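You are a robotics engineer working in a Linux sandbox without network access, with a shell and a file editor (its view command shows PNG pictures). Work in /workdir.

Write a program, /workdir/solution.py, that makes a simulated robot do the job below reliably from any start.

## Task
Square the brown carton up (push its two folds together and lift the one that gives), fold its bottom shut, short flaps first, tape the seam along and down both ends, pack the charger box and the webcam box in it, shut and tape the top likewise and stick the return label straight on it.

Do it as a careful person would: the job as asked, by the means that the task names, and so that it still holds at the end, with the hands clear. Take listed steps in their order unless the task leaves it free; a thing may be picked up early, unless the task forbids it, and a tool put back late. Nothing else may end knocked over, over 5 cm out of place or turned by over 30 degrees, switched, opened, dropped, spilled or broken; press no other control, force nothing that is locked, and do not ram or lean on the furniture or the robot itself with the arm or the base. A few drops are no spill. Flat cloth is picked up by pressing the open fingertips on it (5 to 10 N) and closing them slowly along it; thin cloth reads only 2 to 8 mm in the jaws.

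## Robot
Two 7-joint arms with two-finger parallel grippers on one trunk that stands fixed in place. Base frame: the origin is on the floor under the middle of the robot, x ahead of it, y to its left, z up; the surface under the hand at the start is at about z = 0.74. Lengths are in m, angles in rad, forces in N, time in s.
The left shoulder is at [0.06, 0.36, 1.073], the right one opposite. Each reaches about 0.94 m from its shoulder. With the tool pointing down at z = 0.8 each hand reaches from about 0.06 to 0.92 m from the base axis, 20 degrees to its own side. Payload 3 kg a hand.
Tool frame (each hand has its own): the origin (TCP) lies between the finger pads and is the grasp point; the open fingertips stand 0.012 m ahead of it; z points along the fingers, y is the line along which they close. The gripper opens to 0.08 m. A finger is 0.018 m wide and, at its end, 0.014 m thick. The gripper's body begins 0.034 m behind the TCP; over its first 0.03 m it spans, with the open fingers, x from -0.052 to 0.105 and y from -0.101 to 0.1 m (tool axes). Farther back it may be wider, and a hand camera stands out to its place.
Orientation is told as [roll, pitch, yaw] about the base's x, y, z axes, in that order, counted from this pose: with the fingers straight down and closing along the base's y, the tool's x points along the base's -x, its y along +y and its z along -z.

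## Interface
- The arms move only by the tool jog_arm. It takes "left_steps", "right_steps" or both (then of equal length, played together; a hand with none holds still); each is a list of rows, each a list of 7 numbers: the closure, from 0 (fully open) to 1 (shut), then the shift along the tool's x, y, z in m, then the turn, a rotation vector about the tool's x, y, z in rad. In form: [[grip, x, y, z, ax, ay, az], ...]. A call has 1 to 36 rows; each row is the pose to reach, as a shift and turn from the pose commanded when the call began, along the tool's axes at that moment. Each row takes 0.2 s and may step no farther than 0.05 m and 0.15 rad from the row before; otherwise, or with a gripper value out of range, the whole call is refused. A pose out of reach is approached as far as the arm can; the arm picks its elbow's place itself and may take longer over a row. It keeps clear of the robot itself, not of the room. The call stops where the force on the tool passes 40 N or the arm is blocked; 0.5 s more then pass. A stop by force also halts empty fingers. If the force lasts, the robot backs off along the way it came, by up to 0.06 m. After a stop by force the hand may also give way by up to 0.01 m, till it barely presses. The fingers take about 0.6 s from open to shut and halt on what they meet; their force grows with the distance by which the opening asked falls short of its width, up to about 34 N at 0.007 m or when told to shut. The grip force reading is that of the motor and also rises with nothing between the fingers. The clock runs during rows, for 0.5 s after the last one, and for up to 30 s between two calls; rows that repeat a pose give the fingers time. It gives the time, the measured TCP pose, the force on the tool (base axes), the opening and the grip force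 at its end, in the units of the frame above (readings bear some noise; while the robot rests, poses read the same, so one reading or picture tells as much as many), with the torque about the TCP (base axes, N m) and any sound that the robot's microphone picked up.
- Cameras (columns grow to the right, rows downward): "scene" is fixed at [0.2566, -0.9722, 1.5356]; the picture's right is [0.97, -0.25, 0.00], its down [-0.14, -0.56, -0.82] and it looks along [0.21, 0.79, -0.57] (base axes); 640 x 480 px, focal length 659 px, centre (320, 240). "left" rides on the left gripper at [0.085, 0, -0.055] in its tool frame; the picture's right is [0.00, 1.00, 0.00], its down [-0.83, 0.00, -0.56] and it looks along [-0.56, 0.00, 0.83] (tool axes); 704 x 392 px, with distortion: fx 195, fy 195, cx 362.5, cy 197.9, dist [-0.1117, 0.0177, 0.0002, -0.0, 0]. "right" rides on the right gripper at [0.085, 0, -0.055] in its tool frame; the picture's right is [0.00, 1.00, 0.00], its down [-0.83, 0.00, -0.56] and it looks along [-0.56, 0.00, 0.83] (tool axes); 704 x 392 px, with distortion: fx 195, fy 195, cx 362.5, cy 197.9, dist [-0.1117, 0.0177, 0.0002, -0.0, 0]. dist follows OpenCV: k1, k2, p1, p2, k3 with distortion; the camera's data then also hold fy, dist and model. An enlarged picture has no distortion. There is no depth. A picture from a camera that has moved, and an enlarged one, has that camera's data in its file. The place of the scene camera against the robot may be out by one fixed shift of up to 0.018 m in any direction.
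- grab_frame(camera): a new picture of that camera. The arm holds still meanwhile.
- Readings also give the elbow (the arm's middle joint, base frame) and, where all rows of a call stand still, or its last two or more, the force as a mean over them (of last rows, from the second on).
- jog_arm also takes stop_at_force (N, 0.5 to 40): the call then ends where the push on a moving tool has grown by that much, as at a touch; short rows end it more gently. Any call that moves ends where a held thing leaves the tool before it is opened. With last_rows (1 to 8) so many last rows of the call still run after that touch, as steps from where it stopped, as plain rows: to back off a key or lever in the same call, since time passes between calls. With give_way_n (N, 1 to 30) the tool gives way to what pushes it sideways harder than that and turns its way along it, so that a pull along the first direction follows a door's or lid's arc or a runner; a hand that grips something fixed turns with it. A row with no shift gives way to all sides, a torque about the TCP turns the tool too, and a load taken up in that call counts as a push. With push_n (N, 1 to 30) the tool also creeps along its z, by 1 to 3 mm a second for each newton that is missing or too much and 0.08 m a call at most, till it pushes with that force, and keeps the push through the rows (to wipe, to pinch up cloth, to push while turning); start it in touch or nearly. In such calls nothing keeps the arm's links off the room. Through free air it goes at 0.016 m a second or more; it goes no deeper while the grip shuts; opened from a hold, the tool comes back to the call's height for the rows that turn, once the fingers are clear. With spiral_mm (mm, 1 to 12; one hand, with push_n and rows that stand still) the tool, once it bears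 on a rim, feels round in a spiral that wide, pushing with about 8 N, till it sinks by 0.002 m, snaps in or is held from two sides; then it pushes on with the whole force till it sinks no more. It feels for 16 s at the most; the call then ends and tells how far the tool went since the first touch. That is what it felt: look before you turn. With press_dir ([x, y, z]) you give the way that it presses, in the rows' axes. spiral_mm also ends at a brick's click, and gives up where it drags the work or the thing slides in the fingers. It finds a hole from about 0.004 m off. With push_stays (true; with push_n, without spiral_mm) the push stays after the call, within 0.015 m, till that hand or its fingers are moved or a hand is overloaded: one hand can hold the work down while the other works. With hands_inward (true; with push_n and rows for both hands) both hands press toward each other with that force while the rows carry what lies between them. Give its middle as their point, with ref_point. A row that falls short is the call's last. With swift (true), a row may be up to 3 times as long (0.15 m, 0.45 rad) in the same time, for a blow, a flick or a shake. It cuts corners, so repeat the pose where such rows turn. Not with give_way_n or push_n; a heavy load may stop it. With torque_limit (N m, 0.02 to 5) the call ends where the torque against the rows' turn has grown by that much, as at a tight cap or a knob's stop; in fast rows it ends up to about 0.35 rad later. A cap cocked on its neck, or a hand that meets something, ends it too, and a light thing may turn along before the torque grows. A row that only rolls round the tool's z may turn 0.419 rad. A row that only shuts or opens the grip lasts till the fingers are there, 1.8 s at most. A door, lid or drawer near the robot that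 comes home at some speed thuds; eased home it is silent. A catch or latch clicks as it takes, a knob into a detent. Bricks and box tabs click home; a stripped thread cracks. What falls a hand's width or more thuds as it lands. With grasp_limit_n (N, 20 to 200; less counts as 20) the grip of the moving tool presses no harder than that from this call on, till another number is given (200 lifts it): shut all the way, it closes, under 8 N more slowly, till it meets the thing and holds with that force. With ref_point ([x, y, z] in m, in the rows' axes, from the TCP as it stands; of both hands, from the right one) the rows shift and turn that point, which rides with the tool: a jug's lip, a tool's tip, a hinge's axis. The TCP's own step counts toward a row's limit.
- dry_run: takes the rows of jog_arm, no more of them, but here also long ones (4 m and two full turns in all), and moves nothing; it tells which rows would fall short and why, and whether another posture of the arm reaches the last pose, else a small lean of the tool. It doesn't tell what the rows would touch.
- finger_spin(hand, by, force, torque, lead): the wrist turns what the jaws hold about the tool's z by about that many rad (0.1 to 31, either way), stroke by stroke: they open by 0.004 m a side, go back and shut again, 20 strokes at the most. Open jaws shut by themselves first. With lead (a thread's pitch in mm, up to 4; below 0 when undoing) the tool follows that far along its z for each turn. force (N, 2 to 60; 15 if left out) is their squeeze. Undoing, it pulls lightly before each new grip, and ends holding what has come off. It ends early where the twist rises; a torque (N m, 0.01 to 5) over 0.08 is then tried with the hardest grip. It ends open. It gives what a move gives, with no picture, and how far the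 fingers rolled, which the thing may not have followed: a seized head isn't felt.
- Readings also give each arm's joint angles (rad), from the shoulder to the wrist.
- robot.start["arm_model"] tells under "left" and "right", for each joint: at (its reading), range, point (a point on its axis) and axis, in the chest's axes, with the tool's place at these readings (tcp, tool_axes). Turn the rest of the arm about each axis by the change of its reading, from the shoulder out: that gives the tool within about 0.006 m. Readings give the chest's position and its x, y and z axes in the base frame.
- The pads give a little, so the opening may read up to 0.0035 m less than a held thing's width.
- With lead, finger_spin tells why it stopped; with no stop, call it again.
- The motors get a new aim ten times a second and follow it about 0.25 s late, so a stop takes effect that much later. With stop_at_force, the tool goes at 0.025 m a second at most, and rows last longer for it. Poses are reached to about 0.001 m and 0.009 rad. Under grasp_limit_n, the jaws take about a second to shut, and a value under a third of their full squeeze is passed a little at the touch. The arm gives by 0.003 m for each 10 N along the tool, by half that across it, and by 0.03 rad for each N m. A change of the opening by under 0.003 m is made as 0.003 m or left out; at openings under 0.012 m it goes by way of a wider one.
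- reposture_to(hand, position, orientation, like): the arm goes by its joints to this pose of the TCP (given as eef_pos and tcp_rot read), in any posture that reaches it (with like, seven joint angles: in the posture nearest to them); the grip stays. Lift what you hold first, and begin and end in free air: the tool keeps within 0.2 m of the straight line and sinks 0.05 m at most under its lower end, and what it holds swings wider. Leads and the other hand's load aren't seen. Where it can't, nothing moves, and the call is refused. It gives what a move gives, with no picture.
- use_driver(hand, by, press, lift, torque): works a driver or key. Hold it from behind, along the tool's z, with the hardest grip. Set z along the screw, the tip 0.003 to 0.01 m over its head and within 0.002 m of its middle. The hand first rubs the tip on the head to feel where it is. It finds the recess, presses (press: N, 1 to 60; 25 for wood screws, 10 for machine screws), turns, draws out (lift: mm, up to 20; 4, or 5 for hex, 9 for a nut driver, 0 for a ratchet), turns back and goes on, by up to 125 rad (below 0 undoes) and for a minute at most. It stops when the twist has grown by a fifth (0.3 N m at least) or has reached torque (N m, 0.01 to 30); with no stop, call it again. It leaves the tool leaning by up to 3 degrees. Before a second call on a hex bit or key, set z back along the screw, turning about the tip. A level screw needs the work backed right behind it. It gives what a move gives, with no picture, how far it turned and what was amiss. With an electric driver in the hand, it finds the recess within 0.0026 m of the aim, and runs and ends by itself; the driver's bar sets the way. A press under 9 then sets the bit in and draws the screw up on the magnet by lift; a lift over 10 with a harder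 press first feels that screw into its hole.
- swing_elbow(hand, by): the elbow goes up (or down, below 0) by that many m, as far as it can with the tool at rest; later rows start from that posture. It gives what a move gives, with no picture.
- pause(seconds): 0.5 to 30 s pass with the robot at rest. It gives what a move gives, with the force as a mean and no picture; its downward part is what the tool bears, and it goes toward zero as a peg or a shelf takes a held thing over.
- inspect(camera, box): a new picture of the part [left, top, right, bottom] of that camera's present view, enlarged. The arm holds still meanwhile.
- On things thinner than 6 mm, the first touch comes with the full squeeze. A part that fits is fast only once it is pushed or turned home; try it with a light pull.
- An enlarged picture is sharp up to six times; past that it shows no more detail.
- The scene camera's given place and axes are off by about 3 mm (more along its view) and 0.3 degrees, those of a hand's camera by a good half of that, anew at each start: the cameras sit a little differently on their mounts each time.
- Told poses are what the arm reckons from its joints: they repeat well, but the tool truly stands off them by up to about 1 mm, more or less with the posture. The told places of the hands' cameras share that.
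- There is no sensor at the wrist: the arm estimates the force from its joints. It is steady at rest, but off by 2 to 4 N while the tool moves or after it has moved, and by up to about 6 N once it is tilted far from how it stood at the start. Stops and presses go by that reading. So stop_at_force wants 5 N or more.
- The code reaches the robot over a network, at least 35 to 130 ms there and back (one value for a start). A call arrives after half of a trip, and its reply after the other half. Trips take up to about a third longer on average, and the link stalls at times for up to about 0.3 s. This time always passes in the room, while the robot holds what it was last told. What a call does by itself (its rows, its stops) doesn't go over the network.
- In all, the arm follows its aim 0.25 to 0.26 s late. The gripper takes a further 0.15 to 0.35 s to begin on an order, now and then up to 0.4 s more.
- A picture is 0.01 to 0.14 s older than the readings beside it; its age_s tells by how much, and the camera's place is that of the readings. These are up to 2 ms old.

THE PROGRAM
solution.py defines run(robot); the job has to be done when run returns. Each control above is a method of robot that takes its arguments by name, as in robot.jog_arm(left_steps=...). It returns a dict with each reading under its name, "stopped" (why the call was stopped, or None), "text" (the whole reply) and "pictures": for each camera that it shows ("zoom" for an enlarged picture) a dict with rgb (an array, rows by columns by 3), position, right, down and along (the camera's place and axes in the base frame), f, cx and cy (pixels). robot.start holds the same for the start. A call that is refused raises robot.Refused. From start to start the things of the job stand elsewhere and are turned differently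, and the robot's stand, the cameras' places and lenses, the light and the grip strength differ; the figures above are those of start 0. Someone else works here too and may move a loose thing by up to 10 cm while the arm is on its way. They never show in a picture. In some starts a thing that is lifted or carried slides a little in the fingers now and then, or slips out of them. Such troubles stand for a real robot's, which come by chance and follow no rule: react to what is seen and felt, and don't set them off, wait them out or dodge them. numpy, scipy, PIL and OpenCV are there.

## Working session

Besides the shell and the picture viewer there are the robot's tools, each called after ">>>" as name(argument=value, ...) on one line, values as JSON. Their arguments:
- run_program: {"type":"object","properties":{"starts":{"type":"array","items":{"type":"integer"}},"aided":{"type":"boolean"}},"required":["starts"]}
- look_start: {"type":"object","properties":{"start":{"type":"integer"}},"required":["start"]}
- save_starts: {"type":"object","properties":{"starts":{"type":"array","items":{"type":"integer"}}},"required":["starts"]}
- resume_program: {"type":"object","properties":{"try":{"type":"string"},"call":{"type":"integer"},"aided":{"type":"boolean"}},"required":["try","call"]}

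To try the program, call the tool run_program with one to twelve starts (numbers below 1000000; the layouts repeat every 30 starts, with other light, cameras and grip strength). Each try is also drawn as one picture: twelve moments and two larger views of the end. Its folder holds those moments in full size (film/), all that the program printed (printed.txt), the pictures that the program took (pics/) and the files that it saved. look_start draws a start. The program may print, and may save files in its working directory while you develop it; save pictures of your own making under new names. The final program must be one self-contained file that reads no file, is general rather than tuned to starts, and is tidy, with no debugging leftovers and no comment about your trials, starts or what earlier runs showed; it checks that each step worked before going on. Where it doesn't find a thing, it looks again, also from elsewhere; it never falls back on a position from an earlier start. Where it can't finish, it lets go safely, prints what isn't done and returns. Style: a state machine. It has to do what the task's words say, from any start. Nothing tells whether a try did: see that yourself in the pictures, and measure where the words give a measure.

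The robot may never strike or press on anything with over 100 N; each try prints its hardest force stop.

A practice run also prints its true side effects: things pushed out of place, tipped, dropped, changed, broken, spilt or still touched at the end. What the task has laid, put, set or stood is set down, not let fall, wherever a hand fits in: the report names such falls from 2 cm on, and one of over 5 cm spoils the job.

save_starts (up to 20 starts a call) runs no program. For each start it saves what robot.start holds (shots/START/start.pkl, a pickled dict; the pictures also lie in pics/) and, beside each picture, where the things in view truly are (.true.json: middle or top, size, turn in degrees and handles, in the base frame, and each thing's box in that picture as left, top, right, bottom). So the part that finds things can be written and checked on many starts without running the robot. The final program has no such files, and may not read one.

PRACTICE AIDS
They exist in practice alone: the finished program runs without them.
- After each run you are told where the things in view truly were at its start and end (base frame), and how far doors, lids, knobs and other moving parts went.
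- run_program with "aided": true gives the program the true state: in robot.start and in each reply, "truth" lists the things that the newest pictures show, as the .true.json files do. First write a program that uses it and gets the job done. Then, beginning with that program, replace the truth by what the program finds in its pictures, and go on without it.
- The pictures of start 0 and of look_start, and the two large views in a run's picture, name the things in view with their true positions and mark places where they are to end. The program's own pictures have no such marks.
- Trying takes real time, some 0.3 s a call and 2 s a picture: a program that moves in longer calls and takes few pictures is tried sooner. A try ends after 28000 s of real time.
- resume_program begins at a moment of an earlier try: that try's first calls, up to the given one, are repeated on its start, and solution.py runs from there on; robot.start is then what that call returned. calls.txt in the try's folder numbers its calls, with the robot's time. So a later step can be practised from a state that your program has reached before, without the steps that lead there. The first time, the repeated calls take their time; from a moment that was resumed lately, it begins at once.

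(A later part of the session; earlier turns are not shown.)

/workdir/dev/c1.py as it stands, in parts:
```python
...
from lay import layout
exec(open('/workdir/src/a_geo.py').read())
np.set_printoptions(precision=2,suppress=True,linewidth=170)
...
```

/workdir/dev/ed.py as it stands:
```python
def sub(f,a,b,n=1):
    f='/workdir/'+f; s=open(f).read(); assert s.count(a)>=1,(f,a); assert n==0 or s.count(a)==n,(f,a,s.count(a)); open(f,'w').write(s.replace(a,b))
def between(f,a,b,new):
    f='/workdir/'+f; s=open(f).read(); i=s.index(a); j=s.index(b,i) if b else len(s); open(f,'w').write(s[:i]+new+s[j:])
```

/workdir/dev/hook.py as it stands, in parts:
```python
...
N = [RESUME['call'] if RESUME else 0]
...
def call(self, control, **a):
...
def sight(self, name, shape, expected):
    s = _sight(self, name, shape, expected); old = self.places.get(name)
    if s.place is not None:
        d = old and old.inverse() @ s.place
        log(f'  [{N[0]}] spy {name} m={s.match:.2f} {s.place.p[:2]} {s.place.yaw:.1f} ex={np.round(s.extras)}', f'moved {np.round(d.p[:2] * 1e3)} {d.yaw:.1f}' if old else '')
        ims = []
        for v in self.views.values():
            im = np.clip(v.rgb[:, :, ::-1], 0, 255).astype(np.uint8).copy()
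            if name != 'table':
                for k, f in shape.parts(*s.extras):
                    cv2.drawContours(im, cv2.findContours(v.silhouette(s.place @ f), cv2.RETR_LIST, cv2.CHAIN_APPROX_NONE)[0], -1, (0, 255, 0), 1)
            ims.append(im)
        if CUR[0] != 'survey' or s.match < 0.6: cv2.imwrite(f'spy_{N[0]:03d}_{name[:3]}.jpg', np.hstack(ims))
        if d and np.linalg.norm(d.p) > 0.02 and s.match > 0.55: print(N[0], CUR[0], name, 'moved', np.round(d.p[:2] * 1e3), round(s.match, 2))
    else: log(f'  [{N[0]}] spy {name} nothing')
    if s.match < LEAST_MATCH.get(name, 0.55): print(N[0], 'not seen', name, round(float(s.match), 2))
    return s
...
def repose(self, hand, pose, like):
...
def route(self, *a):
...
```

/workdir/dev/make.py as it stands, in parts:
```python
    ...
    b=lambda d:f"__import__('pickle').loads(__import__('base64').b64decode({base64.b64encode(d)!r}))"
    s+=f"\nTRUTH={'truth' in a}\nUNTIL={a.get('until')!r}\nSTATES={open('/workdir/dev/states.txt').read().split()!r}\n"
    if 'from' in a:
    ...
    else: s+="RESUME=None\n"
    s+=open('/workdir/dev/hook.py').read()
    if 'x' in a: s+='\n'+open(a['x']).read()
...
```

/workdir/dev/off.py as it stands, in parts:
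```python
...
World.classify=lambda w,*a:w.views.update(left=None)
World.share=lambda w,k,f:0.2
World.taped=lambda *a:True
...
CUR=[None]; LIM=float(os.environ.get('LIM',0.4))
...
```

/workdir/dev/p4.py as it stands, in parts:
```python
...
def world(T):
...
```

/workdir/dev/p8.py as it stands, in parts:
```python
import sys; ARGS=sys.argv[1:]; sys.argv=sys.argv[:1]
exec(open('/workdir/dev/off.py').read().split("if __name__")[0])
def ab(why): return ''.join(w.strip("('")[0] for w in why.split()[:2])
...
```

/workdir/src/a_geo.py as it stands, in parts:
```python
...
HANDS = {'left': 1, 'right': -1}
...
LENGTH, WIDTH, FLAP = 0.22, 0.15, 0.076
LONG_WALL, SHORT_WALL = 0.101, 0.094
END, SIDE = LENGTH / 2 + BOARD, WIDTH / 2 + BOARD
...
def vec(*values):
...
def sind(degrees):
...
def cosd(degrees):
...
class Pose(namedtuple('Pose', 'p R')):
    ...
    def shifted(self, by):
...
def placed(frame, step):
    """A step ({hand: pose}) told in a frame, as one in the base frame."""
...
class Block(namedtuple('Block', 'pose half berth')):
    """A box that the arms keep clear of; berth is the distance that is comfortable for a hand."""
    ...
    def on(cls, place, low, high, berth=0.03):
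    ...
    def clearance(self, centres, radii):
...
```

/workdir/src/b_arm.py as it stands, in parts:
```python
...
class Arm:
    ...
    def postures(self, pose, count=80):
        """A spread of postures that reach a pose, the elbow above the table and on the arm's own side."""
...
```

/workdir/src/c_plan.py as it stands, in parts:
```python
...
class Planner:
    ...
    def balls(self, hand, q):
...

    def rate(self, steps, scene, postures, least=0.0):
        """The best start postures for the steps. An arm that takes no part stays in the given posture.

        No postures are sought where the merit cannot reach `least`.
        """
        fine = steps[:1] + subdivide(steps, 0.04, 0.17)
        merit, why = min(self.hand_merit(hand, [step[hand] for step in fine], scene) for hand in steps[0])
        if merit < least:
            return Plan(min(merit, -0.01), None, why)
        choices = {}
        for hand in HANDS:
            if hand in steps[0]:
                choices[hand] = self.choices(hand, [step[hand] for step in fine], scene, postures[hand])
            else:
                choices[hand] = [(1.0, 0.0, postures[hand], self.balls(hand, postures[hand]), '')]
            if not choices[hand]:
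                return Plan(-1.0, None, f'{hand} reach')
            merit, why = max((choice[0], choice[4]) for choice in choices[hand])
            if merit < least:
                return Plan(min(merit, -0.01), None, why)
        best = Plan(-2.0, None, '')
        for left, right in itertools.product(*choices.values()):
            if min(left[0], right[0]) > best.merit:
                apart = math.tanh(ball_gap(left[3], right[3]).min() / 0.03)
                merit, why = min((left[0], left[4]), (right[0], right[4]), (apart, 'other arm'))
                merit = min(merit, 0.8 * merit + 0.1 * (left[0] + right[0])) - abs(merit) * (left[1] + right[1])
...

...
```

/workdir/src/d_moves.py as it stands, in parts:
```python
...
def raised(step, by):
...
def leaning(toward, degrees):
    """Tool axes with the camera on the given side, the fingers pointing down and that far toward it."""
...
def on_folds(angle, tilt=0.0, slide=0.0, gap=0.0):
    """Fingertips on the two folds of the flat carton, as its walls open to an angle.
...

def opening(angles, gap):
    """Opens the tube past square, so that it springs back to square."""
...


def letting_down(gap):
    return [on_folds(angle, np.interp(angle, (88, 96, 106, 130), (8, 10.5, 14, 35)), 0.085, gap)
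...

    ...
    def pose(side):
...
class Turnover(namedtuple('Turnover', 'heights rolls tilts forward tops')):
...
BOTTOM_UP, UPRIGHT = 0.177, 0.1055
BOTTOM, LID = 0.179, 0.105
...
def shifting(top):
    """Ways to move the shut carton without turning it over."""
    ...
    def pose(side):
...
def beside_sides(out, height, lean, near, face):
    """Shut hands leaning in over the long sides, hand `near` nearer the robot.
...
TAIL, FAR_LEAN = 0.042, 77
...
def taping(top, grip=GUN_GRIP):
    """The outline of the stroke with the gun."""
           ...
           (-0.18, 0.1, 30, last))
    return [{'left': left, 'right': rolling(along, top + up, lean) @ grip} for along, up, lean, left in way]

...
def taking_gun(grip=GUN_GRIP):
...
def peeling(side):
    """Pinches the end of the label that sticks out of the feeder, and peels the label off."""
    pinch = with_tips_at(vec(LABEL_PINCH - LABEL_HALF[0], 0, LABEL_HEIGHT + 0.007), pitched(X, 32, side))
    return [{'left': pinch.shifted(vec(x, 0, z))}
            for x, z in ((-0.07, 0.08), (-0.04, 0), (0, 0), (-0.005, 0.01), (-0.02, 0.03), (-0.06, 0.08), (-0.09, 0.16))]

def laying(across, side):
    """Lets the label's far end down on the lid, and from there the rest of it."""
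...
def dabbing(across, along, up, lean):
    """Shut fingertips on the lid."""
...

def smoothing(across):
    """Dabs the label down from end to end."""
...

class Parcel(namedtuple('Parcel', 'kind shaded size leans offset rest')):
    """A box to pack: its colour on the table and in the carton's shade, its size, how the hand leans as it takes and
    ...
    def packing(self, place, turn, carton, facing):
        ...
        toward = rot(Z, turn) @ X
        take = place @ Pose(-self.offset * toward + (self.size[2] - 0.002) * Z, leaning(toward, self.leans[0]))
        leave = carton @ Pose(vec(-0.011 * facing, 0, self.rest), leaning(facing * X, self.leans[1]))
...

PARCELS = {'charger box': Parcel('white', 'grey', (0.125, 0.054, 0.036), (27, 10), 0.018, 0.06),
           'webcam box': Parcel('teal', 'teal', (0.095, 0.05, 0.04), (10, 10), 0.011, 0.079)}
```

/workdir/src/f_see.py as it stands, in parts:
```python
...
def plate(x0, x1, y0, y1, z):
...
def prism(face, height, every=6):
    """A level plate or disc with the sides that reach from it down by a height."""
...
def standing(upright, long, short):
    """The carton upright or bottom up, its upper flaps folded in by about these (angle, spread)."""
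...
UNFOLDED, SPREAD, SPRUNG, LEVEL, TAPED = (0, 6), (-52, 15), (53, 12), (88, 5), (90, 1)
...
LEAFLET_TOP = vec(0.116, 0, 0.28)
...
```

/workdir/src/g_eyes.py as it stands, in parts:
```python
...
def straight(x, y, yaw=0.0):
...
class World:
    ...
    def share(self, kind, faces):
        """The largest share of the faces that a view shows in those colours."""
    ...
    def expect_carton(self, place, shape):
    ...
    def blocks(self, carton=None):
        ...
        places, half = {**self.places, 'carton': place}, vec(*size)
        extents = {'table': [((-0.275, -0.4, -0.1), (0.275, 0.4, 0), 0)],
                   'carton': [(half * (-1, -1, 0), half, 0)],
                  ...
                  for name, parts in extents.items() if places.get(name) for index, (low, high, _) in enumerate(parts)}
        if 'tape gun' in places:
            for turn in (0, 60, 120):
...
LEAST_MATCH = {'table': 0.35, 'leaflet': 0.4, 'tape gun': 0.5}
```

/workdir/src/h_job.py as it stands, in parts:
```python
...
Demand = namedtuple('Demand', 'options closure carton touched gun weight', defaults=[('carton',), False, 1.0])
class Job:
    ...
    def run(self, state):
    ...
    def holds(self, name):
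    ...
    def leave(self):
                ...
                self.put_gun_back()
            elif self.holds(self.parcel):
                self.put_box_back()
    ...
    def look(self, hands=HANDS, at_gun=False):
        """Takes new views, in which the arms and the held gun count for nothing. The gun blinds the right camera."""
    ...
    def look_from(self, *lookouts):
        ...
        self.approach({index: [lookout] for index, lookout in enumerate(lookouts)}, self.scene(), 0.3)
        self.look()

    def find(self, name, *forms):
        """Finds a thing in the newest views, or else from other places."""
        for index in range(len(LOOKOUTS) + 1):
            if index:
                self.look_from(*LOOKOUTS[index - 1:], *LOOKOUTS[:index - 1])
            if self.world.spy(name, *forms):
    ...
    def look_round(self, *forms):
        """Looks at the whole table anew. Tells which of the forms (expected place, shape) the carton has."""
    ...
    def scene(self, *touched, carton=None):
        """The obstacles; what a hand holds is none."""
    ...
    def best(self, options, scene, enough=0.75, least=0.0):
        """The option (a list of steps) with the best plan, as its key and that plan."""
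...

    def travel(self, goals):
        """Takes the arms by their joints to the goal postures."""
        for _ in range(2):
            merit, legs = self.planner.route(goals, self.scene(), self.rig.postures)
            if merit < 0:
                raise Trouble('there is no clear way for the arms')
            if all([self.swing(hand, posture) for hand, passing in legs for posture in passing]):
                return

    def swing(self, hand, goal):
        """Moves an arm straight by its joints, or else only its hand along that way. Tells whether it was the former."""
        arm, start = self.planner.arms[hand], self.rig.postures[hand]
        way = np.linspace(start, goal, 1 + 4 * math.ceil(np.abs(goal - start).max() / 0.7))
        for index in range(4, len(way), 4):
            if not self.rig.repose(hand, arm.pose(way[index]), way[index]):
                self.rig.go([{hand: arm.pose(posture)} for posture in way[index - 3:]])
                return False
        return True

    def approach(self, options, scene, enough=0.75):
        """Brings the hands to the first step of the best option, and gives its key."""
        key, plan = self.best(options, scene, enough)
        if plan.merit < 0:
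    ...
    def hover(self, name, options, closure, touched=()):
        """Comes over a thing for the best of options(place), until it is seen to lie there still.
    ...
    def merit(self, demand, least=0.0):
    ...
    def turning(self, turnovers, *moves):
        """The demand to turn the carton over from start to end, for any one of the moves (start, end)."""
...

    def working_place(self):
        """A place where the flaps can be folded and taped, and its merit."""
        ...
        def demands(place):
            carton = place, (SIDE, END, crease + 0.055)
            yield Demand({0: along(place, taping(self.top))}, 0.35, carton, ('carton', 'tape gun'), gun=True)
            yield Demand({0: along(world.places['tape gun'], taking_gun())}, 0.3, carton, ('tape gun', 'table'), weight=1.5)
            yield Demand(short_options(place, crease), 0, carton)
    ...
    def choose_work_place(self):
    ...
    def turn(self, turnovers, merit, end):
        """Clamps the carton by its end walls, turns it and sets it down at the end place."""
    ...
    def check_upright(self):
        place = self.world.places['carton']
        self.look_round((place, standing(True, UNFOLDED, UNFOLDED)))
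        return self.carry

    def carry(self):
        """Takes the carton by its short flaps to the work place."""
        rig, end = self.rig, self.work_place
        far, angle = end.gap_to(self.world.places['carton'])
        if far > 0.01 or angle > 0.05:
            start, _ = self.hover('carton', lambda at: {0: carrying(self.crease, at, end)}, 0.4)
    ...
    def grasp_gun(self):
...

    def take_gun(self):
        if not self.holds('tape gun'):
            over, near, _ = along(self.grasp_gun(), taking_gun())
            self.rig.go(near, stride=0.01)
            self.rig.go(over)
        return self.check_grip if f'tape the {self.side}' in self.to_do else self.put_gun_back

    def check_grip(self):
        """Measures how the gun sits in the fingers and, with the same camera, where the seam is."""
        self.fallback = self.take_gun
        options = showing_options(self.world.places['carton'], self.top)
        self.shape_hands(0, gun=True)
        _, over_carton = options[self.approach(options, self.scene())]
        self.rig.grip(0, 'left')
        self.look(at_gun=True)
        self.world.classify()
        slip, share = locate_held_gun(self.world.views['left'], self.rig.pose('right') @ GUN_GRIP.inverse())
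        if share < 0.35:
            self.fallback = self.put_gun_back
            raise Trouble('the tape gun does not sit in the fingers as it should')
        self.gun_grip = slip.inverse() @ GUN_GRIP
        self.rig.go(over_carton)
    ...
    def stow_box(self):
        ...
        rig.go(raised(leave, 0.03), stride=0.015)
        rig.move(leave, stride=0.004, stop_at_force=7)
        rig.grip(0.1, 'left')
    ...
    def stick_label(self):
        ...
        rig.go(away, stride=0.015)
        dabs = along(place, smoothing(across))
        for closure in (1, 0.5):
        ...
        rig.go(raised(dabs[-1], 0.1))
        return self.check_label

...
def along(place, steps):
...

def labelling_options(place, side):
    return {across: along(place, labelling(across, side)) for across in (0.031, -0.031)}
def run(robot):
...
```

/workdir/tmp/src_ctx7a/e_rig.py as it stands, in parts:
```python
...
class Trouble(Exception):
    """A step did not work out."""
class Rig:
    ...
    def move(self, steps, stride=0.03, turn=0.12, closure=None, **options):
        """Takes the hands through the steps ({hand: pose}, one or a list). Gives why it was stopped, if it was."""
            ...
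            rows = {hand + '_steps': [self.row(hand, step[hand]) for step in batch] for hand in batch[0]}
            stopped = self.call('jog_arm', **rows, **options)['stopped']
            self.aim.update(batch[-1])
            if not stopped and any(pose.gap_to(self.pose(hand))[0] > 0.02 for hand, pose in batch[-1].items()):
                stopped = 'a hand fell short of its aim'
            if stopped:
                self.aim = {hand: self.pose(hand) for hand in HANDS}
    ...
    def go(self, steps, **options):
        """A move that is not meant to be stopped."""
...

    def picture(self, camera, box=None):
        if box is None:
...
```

```bash
cd /workdir; grep -B2 "held thing left" runs/04[7-9]*/log.txt runs/05*/log.txt runs/06*/log.txt | grep -v TROUBLE | sed 's/F[LR]\[[^]]*\]//g' | cut -c6-130 | head -24; grep -h "held gun" runs/067*/log.txt | cut -c1-130;  grep -h "grip force" runs/067*/log.txt | awk '{printf "%s ",$3}'
```

```text
051_start32/log.txt-  [345] jog L   w 0.072 0.0  
051_start32/log.txt-  [346] jog L   w 0.0496 0.0  
051_start32/log.txt:  [347] jog L   w 0.0396 0.0  stopped in row 3 (left hand): the held thing left the tool; the commanded p

051_start35/log.txt-  [425] jog L   w 0.0735 0.0  
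051_start35/log.txt-  [426] jog L   w 0.0538 0.0  
051_start35/log.txt:  [427] jog L   w 0.0438 0.0  stopped in row 3 (left hand): the held thing left the tool; the commanded p

063_start34/log.txt-  plan 0 0.90 other arm
063_start34/log.txt-  route 1.00 ['left', 'right']
063_start34/log.txt:  [261] rep left   w 0.0517 0.0  stopped (right hand): the held thing left the tool; the commanded pose i

067_start53/log.txt-  [423] jog L   w 0.0498 0.0  
067_start53/log.txt-  [424] jog L   w 0.0498 0.0  
067_start53/log.txt:  [425] jog L   w 0.0144 0.0  stopped in row 6 (left hand): the held thing left the tool; the commanded p
  [177] held gun m=0.77 roller [ 1.  0. -0.] c [93. 18. 30.] h [ 1.  0. 30.] true c [91. 17. 29.] h [-2.  1. 29.]
  [475] held gun m=0.78 roller [0. 0. 1.] c [92. 18. 30.] h [ 0.  0. 30.] true c [92. 18. 29.] h [-2. -0. 29.]
  [169] held gun m=0.81 roller [ -2.   0. -12.] c [90. 18. 25.] h [-2.  0. 30.] true c [88. 17. 26.] h [-6.  0. 32.]
  [486] held gun m=0.81 roller [ -2.   0. -11.] c [90. 18. 26.] h [-2.  0. 31.] true c [88. 17. 27.] h [-5.  1. 32.]
  [174] held gun m=0.77 roller [ 5.  0. -1.] c [97. 18. 27.] h [ 5.  0. 27.] true c [94. 17. 29.] h [ 1.  0. 29.]
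  [487] held gun m=0.78 roller [ 5.  0. -1.] c [97. 18. 27.] h [ 5.  0. 27.] true c [94. 17. 28.] h [ 0.  0. 29.]
  [171] held gun m=0.76 roller [ 0.  0. -2.] c [92. 18. 27.] h [ 0.  0. 27.] true c [91. 17. 29.] h [-3.  0. 29.]
  [477] held gun m=0.76 roller [-4.  0. -3.] c [88. 18. 28.] h [-4.  0. 29.] true c [90. 17. 28.] h [-3. -1. 29.]
  [175] held gun m=0.80 roller [-2. -0.  0.] c [90. 18. 29.] h [-2.  0. 29.] true c [90. 17. 29.] h [-3.  0. 29.]
  [488] held gun m=0.81 roller [-3. -0. -1.] c [89. 18. 28.] h [-3.  0. 29.] true c [89. 17. 28.] h [-4.  0. 29.]
  [159] held gun m=0.80 roller [-0.  0.  3.] c [92. 18. 31.] h [-0.  0. 31.] true c [91. 17. 29.] h [-2. -0. 29.]
  [469] held gun m=0.80 roller [-0.  0.  3.] c [92. 18. 30.] h [-0.  0. 29.] true c [92. 18. 28.] h [-1.  1. 29.]
  [189] held gun m=0.79 roller [ 0.  0. -8.] c [92. 18. 28.] h [ 1.  0. 33.] true c [92. 18. 27.] h [-2.  0. 32.]
  [483] held gun m=0.80 roller [ 0.  0. -8.] c [93. 18. 28.] h [ 1.  0. 32.] true c [92. 18. 27.] h [-1.  0. 31.]
  [182] held gun m=0.75 roller [-0.  0.  1.] c [92. 18. 30.] h [-0.  0. 30.] true c [93. 17. 30.] h [-1.  1. 28.]
  [536] held gun m=0.78 roller [-1.  0. -1.] c [91. 18. 28.] h [-1.  0. 28.] true c [92. 18. 29.] h [-2. -0. 29.]
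31.4 31.0 20.9 21.4 42.8 43.1 23.6 24.5 27.2 27.8 34.9 34.7 22.2 21.9 22.6 33.9 34.3 
```

View /workdir/runs/067_start41/film.png

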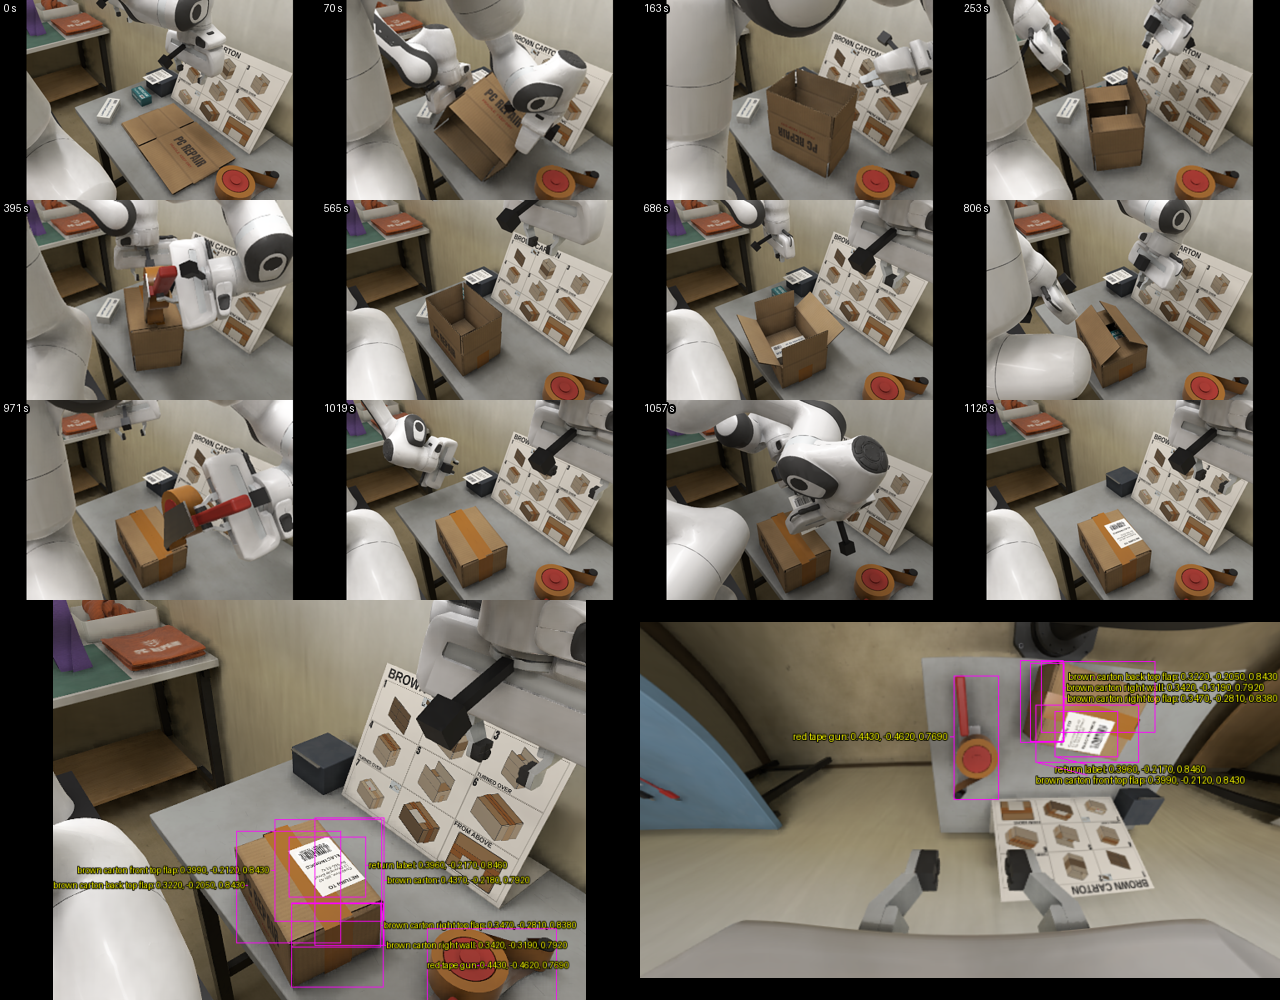

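```bash
cd /workdir; python - <<'E'
import sys; sys.path.insert(0,'dev')
from ed import *
J='src/h_job.py'; M='src/d_moves.py'; G='src/g_eyes.py'; S='src/f_see.py'; R='src/e_rig.py'
# smoothing
between(M,"def smoothing(across):","class Parcel",'''def smoothing(across, along):
    """One dab on the label."""
    return [{'right': dabbing(across, along, up, 5)} for up in (0.009, 0.009, 0.009, -0.0015, -0.0015, 0.009, 0.009)]


''')
between(J,"        dabs = along(place, smoothing(across))","        return self.check_label",'''        self.fallback = self.check_label
        for closure in (1, 0.5):
            rig.go([placed(place, {'right': dabbing(across, -0.048, 0.02, 5)})] * 4, closure=closure)
            for where in np.linspace(-0.048, 0.048, 6):
                rig.move(along(place, smoothing(across, where)), stride=0.004, turn=0.05)
        rig.go(raised({'right': rig.aim['right']}, 0.1))
''')
# stowing
sub(J,"rig.move(leave, stride=0.004, stop_at_force=7)","rig.move(leave, stride=0.004, stop_at_force=12)")
sub(M,"(self.size[2] - 0.002) * Z, leaning(toward","(self.size[2] - 0.001) * Z, leaning(toward")
sub(M,"(27, 10), 0.018, 0.06)","(25.5, 10), 0.018, 0.0585)")
sub(M,"(10, 10), 0.011, 0.079)","(10, 10), 0.011, 0.08)")
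sub(J,"            elif self.holds(self.parcel):","            elif self.parcel and self.holds(self.parcel):")
# refusals
between(R,"            stopped = self.call('jog_arm'","            self.aim.update(batch[-1])",'''            try:
                stopped = self.call('jog_arm', **rows, **options)['stopped']
            except self.robot.Refused as refusal:
                return str(refusal)
''')
between(R,"    def picture(self",None,'''    def picture(self, camera):
        return self.call('grab_frame', camera=camera)['pictures'][camera]
''')
# upright check
sub(J,'''        self.look_round((place, standing(True, UNFOLDED, UNFOLDED)))
        return self.carry
''','''        self.look_round((place, standing(True, UNFOLDED, UNFOLDED)))
        place = self.world.places['carton']
        if self.world.share('tape', place @ plate(-0.015, 0.015, -0.09, 0.09, BOTTOM)) > 0.4:
            self.upright, self.fallback = False, self.turn_over
            self.world.expect_carton(place, standing(False, TAPED, TAPED))
            raise Trouble('the taped bottom is still on top')
        return self.carry
''')
# a carton that has strayed
sub(J,'''            yield Demand({0: along(place, taping(self.top))}, 0.35, carton, ('carton', 'tape gun'), gun=True)
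''','''            yield self.taping_demand(place)
''')
sub(J,'''    def working_place(self):''','''    def taping_demand(self, place):
        return Demand({0: along(place, taping(self.top, self.gun_grip))}, 0.35, (place, (SIDE, END, self.crease + 0.055)),
                      ('carton', 'tape gun'), gun=True)

    def can_tape(self):
        return self.merit(self.taping_demand(self.world.places['carton'])) > 0.03

    def working_place(self):''')
between(J,"    def take_gun(self):","    def check_grip",'''    def take_gun(self):
        taped = f'tape the {self.side}' in self.done
        if not self.holds('tape gun'):
            if not taped and not self.can_tape():
                return self.bring_back
            over, near, _ = along(self.grasp_gun(), taking_gun())
            self.rig.go(near, stride=0.01)
            self.rig.go(over)
        return self.put_gun_back if taped else self.check_grip

    def bring_back(self):
        """Moves the carton, its flaps folded, from where it has strayed to a place where it can be taped."""
        ways = shifting(self.top)
        self.choose_work_place()
        self.turn(ways, self.merit(self.turning(ways, (self.world.places['carton'], self.work_place))), self.work_place)
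        self.look_round((self.work_place, self.world.shapes['carton']))
        if not self.can_tape():
            raise Trouble('the carton has not reached the work place')
        return self.take_gun

''')
sub(J,'''        self.look()
        self.find('carton')
        return self.tape
''','''        self.look()
        self.find('carton')
        if not self.can_tape():
            self.fallback = self.put_gun_back
            raise Trouble('the carton cannot be taped where it stands')
        return self.tape
''')
between(G,"        extents = {'table'","        if 'tape gun' in places:",'''        extents = {'table': [((-0.275, -0.4, -0.1), (0.275, 0.4, 0))],
                   'carton': [(half * (-1, -1, 0), half)],
                   'tape gun': [((-0.06, -0.012, 0), (0.07, 0.012, 0.047)), ((0.18, -0.05, 0), (0.248, 0.01, 0.056))],
                   'label': [((-0.03, -0.06, 0), (0.085, 0.06, 0.076)), ((-0.057, -0.038, 0.07), (0, 0.038, 0.076))],
                   **{name: [(vec(*box.size) * (-0.5, -0.5, 0), vec(*box.size) * (0.5, 0.5, 1))]
                      for name, box in PARCELS.items()}}
        blocks = {(name, index): Block.on(places[name], low, high, 0.01)
                  for name, parts in extents.items() if places.get(name) for index, (low, high) in enumerate(parts)}
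''')
sub('dev/states.txt','take_gun check_grip','take_gun bring_back check_grip')
sub('dev/off.py',"World.share=lambda w,k,f:0.2","World.share=lambda w,k,f:0.2")
sub('dev/hook.py',"print(N[0], CUR[0], name, 'moved'","CUR[0] in ('check_box', 'check_square') or print(N[0], CUR[0], name, 'moved'")
sub('dev/hook.py',"if s.match < LEAST_MATCH.get(name, 0.55): print","if s.match < LEAST_MATCH.get(name, 0.55) and CUR[0] != 'check_box': print")
E
python dev/make.py final out=/tmp/final.py; python -m pyflakes /tmp/final.py 2>&1 | head; python - <<'E'
import re,ast
s=open('/tmp/final.py').read(); t=ast.parse(s)
names=set()
for n in ast.walk(t):
    if isinstance(n,(ast.FunctionDef,ast.ClassDef)): names.add(n.name)
for n in t.body:
    if isinstance(n,ast.Assign):
        for x in ast.walk(n.targets[0]):
            if isinstance(x,ast.Name): names.add(x.id)
for n in ast.walk(t):
    if isinstance(n,ast.Attribute) and isinstance(n.ctx,ast.Store): names.add(n.attr)
print([n for n in names if len(re.findall(r'\b'+n+r'\b',s))<2], max(len(l) for l in s.splitlines()), sum(len(l)>120 for l in s.splitlines()), len(s.splitlines()))
E
cat > dev/x_bb.py <<'E'
def experiment(job):
    job.rig.aim={h:job.rig.pose(h) for h in HANDS}
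    ways=shifting(job.top); start=job.world.places['carton']; end=start@straight(0.08,0.03,12)
    job.turn(ways,job.merit(job.turning(ways,(start,end))),end)
    job.world.places['carton']=start
    job.run(job.take_gun)
E
ls runs/067_start41/st_*take_gun*; python dev/make.py truth until=take_label from="$(ls runs/067_start41/st_*take_gun* | tail -1)" x=dev/x_bb.py
```

```text
python3.13: No module named pyflakes
['__matmul__', 'SHORT_WALL'] 134 23 2114
runs/067_start41/st_150_take_gun.pkl
runs/067_start41/st_459_take_gun.pkl
runs/067_start41/st_459_take_gun.pkl
```

>>> resume_program(try="runs/067_start41", call=459, aided=true)

```text
start 41: the program ran to its end; ended at 1210 s after 250 calls; force stops 0; side effects: none; picture: runs/069_start41/film.png
truly, at the start (base frame, m): brown carton middle [0.472, -0.116, 0.742], turned -95.0 degrees; charger box middle [0.351, 0.086, 0.758], turned 42.0 degrees; brown carton inside top [0.428, -0.112, 0.818], turned -95.0 degrees; webcam box middle [0.512, 0.091, 0.76], turned -94.0 degrees; return label middle [0.613, 0.107, 0.815], turned -89.0 degrees; carton leaflet middle [0.705, -0.186, 0.882], turned -89.0 degrees; brown carton back wall middle [0.459, -0.265, 0.751], turned to 178.0 degrees (shut 90.0, open 0.0); brown carton back top flap middle [0.547, -0.273, 0.751], turned to 0.0 degrees (shut 90.0, open 0.0); brown carton right wall middle [0.455, -0.301, 0.744], turned to 2.0 degrees (shut 90.0, open 0.0); brown carton right top flap middle [0.54, -0.308, 0.744], turned to -0.0 degrees (shut 90.0, open 0.0); brown carton back bottom flap middle [0.37, -0.257, 0.751], turned to 0.0 degrees (shut 90.0, open 0.0); brown carton front top flap middle [0.561, -0.124, 0.742], turned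 to 0.0 degrees (shut 90.0, open 0.0); brown carton left wall middle [0.476, -0.081, 0.748], turned to 2.0 degrees (shut 90.0, open 0.0); brown carton left top flap middle [0.56, -0.089, 0.748], turned to 0.0 degrees (shut 90.0, open 0.0); brown carton right bottom flap middle [0.371, -0.293, 0.744], turned to -0.0 degrees (shut 90.0, open 0.0); brown carton front bottom flap middle [0.384, -0.108, 0.742], turned to 0.0 degrees (shut 90.0, open 0.0)
truly, at the end (base frame, m): brown carton middle [0.445, -0.199, 0.792], turned -99.0 degrees; return label middle [0.613, 0.107, 0.815], turned -89.0 degrees; brown carton right top flap middle [0.356, -0.263, 0.838], turned to 92.3 degrees (shut 90.0, open 0.0); red tape gun middle [0.444, -0.463, 0.769], turned 4.0 degrees; brown carton right wall middle [0.352, -0.301, 0.792], turned to 87.6 degrees (shut 90.0, open 0.0); brown carton front top flap middle [0.408, -0.193, 0.843], turned to 90.3 degrees (shut 90.0, open 0.0); brown carton back top flap middle [0.33, -0.187, 0.843], turned to 90.3 degrees (shut 90.0, open 0.0)
truly, parts that move: brown carton back wall turns from 90 (shut) to 0 (open) degrees: 178 at the start, 46.2 to 178 on the way, 92.4 at the end; brown carton back top flap turns from 90 (shut) to 0 (open) degrees: 0 at the start, -88.3 to 90.3 on the way, 90.3 at the end; brown carton right wall turns from 90 (shut) to 0 (open) degrees: 2 at the start, 2 to 133.8 on the way, 87.6 at the end; brown carton right top flap turns from 90 (shut) to 0 (open) degrees: -0 at the start, -0.2 to 152.3 on the way, 92.3 at the end; brown carton back bottom flap turns from 90 (shut) to 0 (open) degrees: 0 at the start, -2.5 to 90.5 on the way, 89.9 at the end; brown carton front top flap turns from 90 (shut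) to 0 (open) degrees: 0 at the start, -87.3 to 90.3 on the way, 90.3 at the end; brown carton left wall turns from 90 (shut) to 0 (open) degrees: 2 at the start, 2 to 133.8 on the way, 87.6 at the end; brown carton left top flap turns from 90 (shut) to 0 (open) degrees: 0 at the start, -0.1 to 146.8 on the way, 90.1 at the end
512 check_grip carton moved [83. 30.] 0.91
check_grip: the carton cannot be taped where it stands
@ 512 tape: a move was stopped: a hand fell short of its aim
@ 592 Not done: stick the label
end 705 take_label 291s
```

```bash
cd /workdir; d=$(ls -d runs/* | tail -1); grep "==\|CHECK\|TROUBLE\|held gun\|plan\|spy carton" $d/log.txt | cut -c1-120 | head -50
```

```text
  plan Turnover(heights=(0.06999999999999999, 0.08499999999999999, 0.06999999999999999), rolls=(3 0.59 left ('label', 1)
  [474] spy carton m=1.06 [ 0.363 -0.186] -9.6 ex=[57. 51. 88. 88.] moved [-1.  4.] -0.5
[482] == take_gun t=844.4
  plan 0 0.81 right joint limit
[499] == check_grip t=867.4
  plan (-0.08, 45) 0.91 other arm
  [509] held gun m=0.79 roller [-6.  0. -1.] c [86. 18. 29.] h [-6.  0. 30.] true c [89. 17. 29.] h [-4.  0. 30.]
  [512] spy carton m=0.91 [ 0.45  -0.174] 2.1 ex=[54. 58. 88. 88.] moved [83. 30.] 11.2
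[512] TROUBLE <run_path>.Trouble: the carton cannot be taped where it stands
[513] == put_gun_back t=887.6
  plan 0 0.78 right joint limit
[526] == take_gun t=908.1
[526] == bring_back t=908.1
  plan Turnover(heights=(0.06999999999999999, 0.08499999999999999, 0.06999999999999999), rolls=(0 0.41 right joint limit
  [540] spy carton m=0.99 [ 0.451 -0.173] 1.7 ex=[58. 57. 88. 88.] moved [1. 1.] -0.4
  plan 0 0.98 right joint limit
  [559] spy carton m=1.01 [ 0.369 -0.193] -8.5 ex=[55. 55. 89. 89.] moved [-0. -2.] -0.8
[559] == take_gun t=981.1
  plan 0 0.78 right joint limit
[574] == check_grip t=1004.1
  plan (-0.08, 45) 0.91 other arm
  [584] held gun m=0.82 roller [-2.  0. -1.] c [90. 18. 29.] h [-2.  0. 29.] true c [90. 18. 29.] h [-3. -0. 30.]
  [587] spy carton m=1.03 [ 0.368 -0.191] -8.0 ex=[54. 58. 88. 88.] moved [-2.  1.] 0.5
[587] == tape t=1021.6
  plan 0 0.50 left joint limit
[592] TROUBLE <run_path>.Trouble: a move was stopped: a hand fell short of its aim
[593] == take_gun t=1038.5
[593] == check_grip t=1038.5
  plan (-0.08, 45) 0.91 other arm
  [603] held gun m=0.81 roller [-4.  0. -1.] c [88. 18. 29.] h [-4.  0. 29.] true c [90. 17. 28.] h [-3. -0. 29.]
  [606] spy carton m=1.02 [ 0.368 -0.19 ] -8.8 ex=[54. 57. 88. 88.] moved [-0.  1.] -0.8
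[606] == tape t=1051.3
  plan 0 0.54 left joint limit
  [621] spy carton m=1.13 [ 0.372 -0.194] -9.0 ex=[53. 54. 88. 88.] moved [ 5. -3.] -0.2
[674] == put_gun_back t=1167.1
  plan 0 0.78 right joint limit
[689] == check_tape t=1188.6
  plan 20 0.43 right joint limit
  [699] spy carton m=1.06 [ 0.366 -0.19 ] -9.4 ex=[90. 90. 90. 90.] moved [-2. -1.] -0.6
  [699] CHECK taped  True
[699] == take_label t=1198.9
```

```bash
cd /workdir; awk '/\[587\] == tape/{f=1} /\[593\] == take_gun/{f=0} f' runs/069_start41/log.txt | cut -c1-200; awk '/\[606\] == tape/{f=1} /\[621\]/{f=0} f' runs/069_start41/log.txt | cut -c1-60|head -8; grep -c REFUSED runs/067*/log.txt; grep -h REFUSED runs/067*/log.txt | head
```

```text
[587] == tape t=1021.6
  plan 0 0.50 left joint limit
  route 0.99 ['left', 'right']
  [588] rep left FL[-0.8, 1.0, -2.1] FR[0.6, -0.3, -4.5] w 0.0799 0.0218  
  [589] rep left FL[-0.9, 2.3, -2.6] FR[0.5, -1.2, -5.6] w 0.0799 0.0218  
  [590] rep left FL[1.4, 1.2, -2.0] FR[0.5, 0.1, -5.1] w 0.0799 0.0218  
  [591] rep left FL[-0.2, 2.4, -1.7] FR[0.2, -0.3, -5.4] w 0.0799 0.0218  
  REFUSED left [ 0.176 -0.137  1.179] [-0.237 -1.269  1.031  2.168  1.117  1.461  1.382]
  [592] jog L FL[-0.2, 0.6, -1.8] FR[0.5, -0.5, -5.8] w 0.0799 0.0218  
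[592] TROUBLE <run_path>.Trouble: a move was stopped: a hand fell short of its aim
  [593] jog LR FL[-2.5, 1.5, -2.0] FR[1.6, -0.7, -6.2] w 0.0799 0.0218  
[606] == tape t=1051.3
  plan 0 0.54 left joint limit
  route 0.99 ['left', 'right']
  [607] rep left FL[-1.0, -0.9, -0.5] FR[1.1, 0.1, -5.4] w 0
  [608] rep left FL[0.1, 0.5, -1.8] FR[0.0, -1.1, -5.3] w 0.
  [609] rep left FL[1.0, 1.3, -1.7] FR[-0.4, -0.3, -4.4] w 0
  [610] rep left FL[-0.4, 1.7, -0.5] FR[0.7, -0.1, -4.3] w 0
  REFUSED left [ 0.184 -0.132  0.917] [-0.404 -1.431  1.497 
runs/067_start36/log.txt:3
runs/067_start37/log.txt:0
runs/067_start38/log.txt:0
runs/067_start40/log.txt:1
runs/067_start41/log.txt:3
runs/067_start44/log.txt:7
runs/067_start45/log.txt:3
runs/067_start53/log.txt:0
  REFUSED left [ 0.195 -0.139  0.917] [-0.441 -1.373  1.521  2.216  1.383  1.491  1.894]
  REFUSED left [ 0.199 -0.135  0.916] [-0.444 -1.154  1.593  2.23   1.238  1.31   1.945]
  REFUSED left [ 0.195 -0.139  0.917] [-0.441 -1.373  1.521  2.216  1.383  1.491  1.894]
  REFUSED left [ 0.28  -0.182  0.917] [-0.829 -0.805  1.889  2.018  0.914  1.044  1.869]
  REFUSED left [ 0.178 -0.13   0.917] [-0.388 -1.464  1.486  2.257  1.434  1.568  1.91 ]
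  REFUSED left [ 0.184 -0.126  0.916] [-0.384 -1.219  1.558  2.269  1.279  1.364  1.96 ]
  REFUSED left [ 0.178 -0.13   0.917] [-0.388 -1.464  1.486  2.257  1.434  1.568  1.91 ]
  REFUSED left [ 0.231 -0.148  0.917] [-0.549 -1.149  1.618  2.162  1.237  1.304  1.879]
  REFUSED right [ 0.454 -0.227  1.096] [-0.014  0.347  0.114  1.742  0.466  2.283  0.06 ]
  REFUSED right [ 0.444 -0.03   1.129] [0.353 0.478 0.07  1.493 0.762 2.26  0.749]
```

```bash
cd /workdir; python - <<'E'
import sys; sys.path.insert(0,'dev')
from ed import *
J='src/h_job.py'
between(J,"    def travel(self, goals):","    def approach(",'''    def travel(self, goals):
        """Takes the arms by their joints to the goal postures."""
        for _ in range(3):
            merit, legs = self.planner.route(goals, self.scene(), self.rig.postures)
            if merit < 0:
                raise Trouble('there is no clear way for the arms')
            arrived = all(self.swing(hand, posture) for hand, passing in legs for posture in passing)
            if arrived and all(np.abs(self.rig.postures[hand] - goal).max() < 0.15 for hand, goal in goals.items()):
                return
        if not arrived:
            raise Trouble('the arms did not get there')

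    def swing(self, hand, goal):
        """Moves an arm straight by its joints, or else only its hand along that way. Tells whether the hand arrived."""
        arm, start = self.planner.arms[hand], self.rig.postures[hand]
        way = np.linspace(start, goal, 1 + 4 * math.ceil(np.abs(goal - start).max() / 0.7))
        for index in range(4, len(way), 4):
            if not self.rig.repose(hand, arm.pose(way[index]), way[index]):
                return not self.rig.move([{hand: arm.pose(posture)} for posture in way[index - 3:]])
        return True

''')
sub('src/a_geo.py',"LONG_WALL, SHORT_WALL = 0.101, 0.094","LONG_WALL = 0.101")
E
grep -n '.\{121,\}' src/*.py
```

```text
src/c_plan.py:58:        return min([(1.0, hand)] + [(math.tanh(block.clearance(centres, balls[:, 3]).min() / block.berth), f'{hand} {name}')
src/d_moves.py:34:    return {'left': Pose(crease + LENGTH * vec(0, cosd(tilt), sind(tilt)) + left @ vec(0, out, up), left @ leaning(Y, 0)),
src/d_moves.py:41:    return [on_folds(angle, np.interp(angle, (12, 50, 85, 130), (0, 17, 30, 35)), np.interp(angle, (50, 110), (0, 0.085)), gap)
src/d_moves.py:58:    return [{'right': with_tips_at(vec(0, -WIDTH * cosd(angle), WIDTH * sind(angle) + up), leaning(Y, 0))} for angle, up in way]
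src/d_moves.py:168:    return [beside_sides(out, UPRIGHT + up, 22, near, -1) for out, up in [(0.062, 0.17), (0.062, 0.062), *arc, (0.1, 0.13)]]
src/d_moves.py:211:    way = ((0.15, 0.1, 0, aside), (0.15, 0.1, 0, first.shifted(0.07 * Z)), (0.14, -TAIL, 3, first), (0.12, -TAIL, 3, first),
src/d_moves.py:214:           (-0.13, -0.01, FAR_LEAN, last), (-0.12, -TAIL, FAR_LEAN, last), (-0.12, -TAIL, 40, last), (-0.16, -TAIL, 40, last),
src/d_moves.py:240:            for x, z in ((-0.07, 0.08), (-0.04, 0), (0, 0), (-0.005, 0.01), (-0.02, 0.03), (-0.06, 0.08), (-0.09, 0.16))]
src/d_moves.py:258:    lay, waiting, holding_down = laying(across, side), dabbing(across, -0.11, 0.12, 28), dabbing(across, -0.035, -0.002, 28)
src/d_moves.py:284:        return [{'left': place @ with_tips_at((self.size[2] + up) * Z, leaning(rot(Z, turn) @ X, 0))} for place, up in way]
src/f_see.py:70:        """Makes a map for each kind of surface, from -1 (surely not) through 0 (unknown) to 1; gives the table's colour."""
src/f_see.py:289:    return Shape(lambda *angles: standing_carton(crease, upright, *angles), range(-60, 61, 15), (long, long, short, short), size)
src/f_see.py:303:LEAFLET = Shape(rigid(('paper', quad(-0.21 * Y, 0.21 * Y, 0.21 * Y + LEAFLET_TOP, -0.21 * Y + LEAFLET_TOP))), (-15, 0, 15))
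src/f_see.py:308:HELD_GUN = [('tape', prism(disc(*ROLL, 0.053, 0.056), 0.048, 2)), ('red', prism(plate(-0.06, 0.069, -0.008, 0.008, 0.045), 0.032))]
src/g_eyes.py:76:        """Whether each camera sees tape, warmer in colour than the card beside it, on its half of the seam and its end."""
src/g_stroke.py:32:        self.rig.go([{'right': self.place @ rolling(along, self.top + up, lean) @ self.grip} for along, up, lean in way],
src/h_job.py:89:        rig.move({hand: pose.shifted(np.clip(TABLE_Z + 0.5 - pose.p[2], 0, 0.14) * Z) for hand, pose in rig.aim.items()},
src/h_job.py:253:        return demand.weight * self.best(demand.options, scene, 0.6 / demand.weight, max(least, 0) / demand.weight)[1].merit
src/h_job.py:258:        places = [table @ straight(x, y, yaw) for x in (-0.15, -0.11, -0.07, -0.04) for y in (-0.08, -0.04, 0, 0.04, 0.08)
src/h_job.py:285:        return Demand({0: along(place, taping(self.top, self.gun_grip))}, 0.35, (place, (SIDE, END, self.crease + 0.055)),
src/h_job.py:301:            yield Demand({0: along(world.places['tape gun'], taking_gun())}, 0.3, carton, ('tape gun', 'table'), weight=1.5)
src/h_job.py:718:        place, self.label_side = self.hover('label', lambda at: {side: along(at, peeling(side)) for side in (1, -1)}, 0.62, ['table'])
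```

```bash
cd /workdir; python - <<'E'
import sys; sys.path.insert(0,'dev')
from ed import *
J='src/h_job.py'; M='src/d_moves.py'; G='src/g_eyes.py'; S='src/f_see.py'; P='src/c_plan.py'; T='src/g_stroke.py'
between(P,"        return min([(1.0, hand)]","    def rate(",'''        merits = [(math.tanh(block.clearance(centres, balls[:, 3]).min() / block.berth), f'{hand} {name}')
                  for name, block in scene.avoided.items()]
        return min(merits, default=(1.0, hand))

''')
between(M,"    return {'left': Pose(crease + LENGTH","def opening",'''    left_fold, right_fold = LENGTH * vec(0, cosd(tilt), sind(tilt)), WIDTH * vec(0, -cosd(rise), sind(rise))
    return {'left': Pose(crease + left_fold + left @ vec(0, out, up), left @ leaning(Y, 0)),
            'right': Pose(crease + right_fold + right @ vec(0, -out, up) - sink * Z, right @ leaning(Y, 0))}


''')
between(M,"    return [on_folds(angle, np.interp(angle, (12","def letting_down",'''    tilts, slides = np.interp(angles, (12, 50, 85, 130), (0, 17, 30, 35)), np.interp(angles, (50, 110), (0, 0.085))
    return [on_folds(*stage, gap) for stage in zip(angles, tilts, slides)]


''')
sub(M,"+ up), leaning(Y, 0))} for angle, up in way]","+ up), leaning(Y, 0))}\n            for angle, up in way]")
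sub(M,"    return [beside_sides(out, UPRIGHT + up, 22, near, -1) for out, up in [(0.062, 0.17), (0.062, 0.062), *arc, (0.1, 0.13)]]",
      "    way = [(0.062, 0.17), (0.062, 0.062), *arc, (0.1, 0.13)]\n    return [beside_sides(out, UPRIGHT + up, 22, near, -1) for out, up in way]")
between(M,"    way = ((0.15, 0.1, 0, aside)","    return [{'left': left, 'right': rolling",'''    way = ((0.15, 0.1, 0, aside), (0.15, 0.1, 0, first.shifted(0.07 * Z)),
           (0.14, -TAIL, 3, first), (0.12, -TAIL, 3, first), (0.12, 0.02, 3, first), (0.1, 0.02, -10, first),
           (0.063, 0.01, -10, first), (0.063, 0.01, -10, aside), (0, 0.01, 10, aside), (-0.09, 0.008, 40, aside),
           (-0.09, 0.008, 40, last), (-0.134, -0.01, 50, last), (-0.13, -0.01, FAR_LEAN, last),
           (-0.12, -TAIL, FAR_LEAN, last), (-0.12, -TAIL, 40, last), (-0.16, -TAIL, 40, last), (-0.18, 0.1, 30, last))
''')
between(M,"    return [{'left': pinch.shifted","def laying",'''    way = ((-0.07, 0.08), (-0.04, 0), (0, 0), (-0.005, 0.01), (-0.02, 0.03), (-0.06, 0.08), (-0.09, 0.16))
    return [{'left': pinch.shifted(vec(x, 0, z))} for x, z in way]


''')
sub(M,"    lay, waiting, holding_down = laying(across, side), dabbing(","    lay = laying(across, side)\n    waiting, holding_down = dabbing(")
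sub(M,"@ X, 0))} for place, up in way]","@ X, 0))}\n                for place, up in way]")
sub(S,'''"""Makes a map for each kind of surface, from -1 (surely not) through 0 (unknown) to 1; gives the table's colour."""''','''"""Maps each kind of surface, from -1 (surely not) through 0 (unknown) to 1. Gives the table's colour."""''')
sub(S,"range(-60, 61, 15), (long, long, short, short), size)","range(-60, 61, 15),\n                 (long, long, short, short), size)")
sub(S,"0.21 * Y + LEAFLET_TOP, -0.21 * Y + LEAFLET_TOP))), (-15, 0, 15))","0.21 * Y + LEAFLET_TOP, -0.21 * Y + LEAFLET_TOP))),\n                (-15, 0, 15))")
sub(S,"0.048, 2)), ('red', prism(","0.048, 2)),\n            ('red', prism(")
sub(G,'''"""Whether each camera sees tape, warmer in colour than the card beside it, on its half of the seam and its end."""''','''"""Whether each camera sees tape, warmer in colour than the card, on its half of the seam and its end wall."""''')
sub(T,"@ self.grip} for along, up, lean in way],\n                    stride=stride","@ self.grip}\n                     for along, up, lean in way], stride=stride")
sub(J,"* Z) for hand, pose in rig.aim.items()},\n                 stride=0.015)","* Z)\n                  for hand, pose in rig.aim.items()}, stride=0.015)")
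sub(J,"        return demand.weight * self.best(demand.options, scene, 0.6 / demand.weight, max(least, 0) / demand.weight)[1].merit",
      "        _, plan = self.best(demand.options, scene, 0.6 / demand.weight, max(least, 0) / demand.weight)\n        return demand.weight * plan.merit")
sub(J,"-0.04) for y in (-0.08, -0.04, 0, 0.04, 0.08)\n                  for yaw in","-0.04)\n                  for y in (-0.08, -0.04, 0, 0.04, 0.08) for yaw in")
sub(J,"0.35, (place, (SIDE, END, self.crease + 0.055)),\n                      ('carton'","0.35,\n                      (place, (SIDE, END, self.crease + 0.055)), ('carton'")
sub(J,"0.3, carton, ('tape gun', 'table'), weight=1.5)","0.3, carton, ('tape gun', 'table'),\n                         weight=1.5)")
sub(J,"self.hover('label', lambda at: {side: along(at, peeling(side)) for side in (1, -1)}, 0.62, ['table'])","self.hover('label', peeling_options, 0.62, ['table'])")
sub(J,"def labelling_options(",'''def peeling_options(place):
    return {side: along(place, peeling(side)) for side in (1, -1)}


def labelling_options(''')
E
grep -n '.\{121,\}' src/*.py; OMP_NUM_THREADS=1 python dev/off.py 12 13; python dev/make.py; cp -r src /tmp/src_ctx10
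```

```text
12 T0.57,-0.28,0 36s ma>0.47,-0.24,1 st>0.46,-0.20,0 ca>0.42,-0.19,-24 tu>0.44,-0.26,-16 TROUBLE free_box there is no room round the charger box [('free_box', 1992)]{'left': array([ 1.19,  0.32, -0.03,  1.93, -0.45,  0.69,  1.2 ]), 'right': array([ 1.11,  0.21, -1.06,  2.1 ,  0.31,  1.32, -2.96])}
13 T0.57,-0.23,0 51s ma>0.44,-0.23,-8 st>0.50,-0.27,0 ca>0.42,-0.17,-24 tu>0.42,-0.15,0 ca>0.38,-0.20,-8
```

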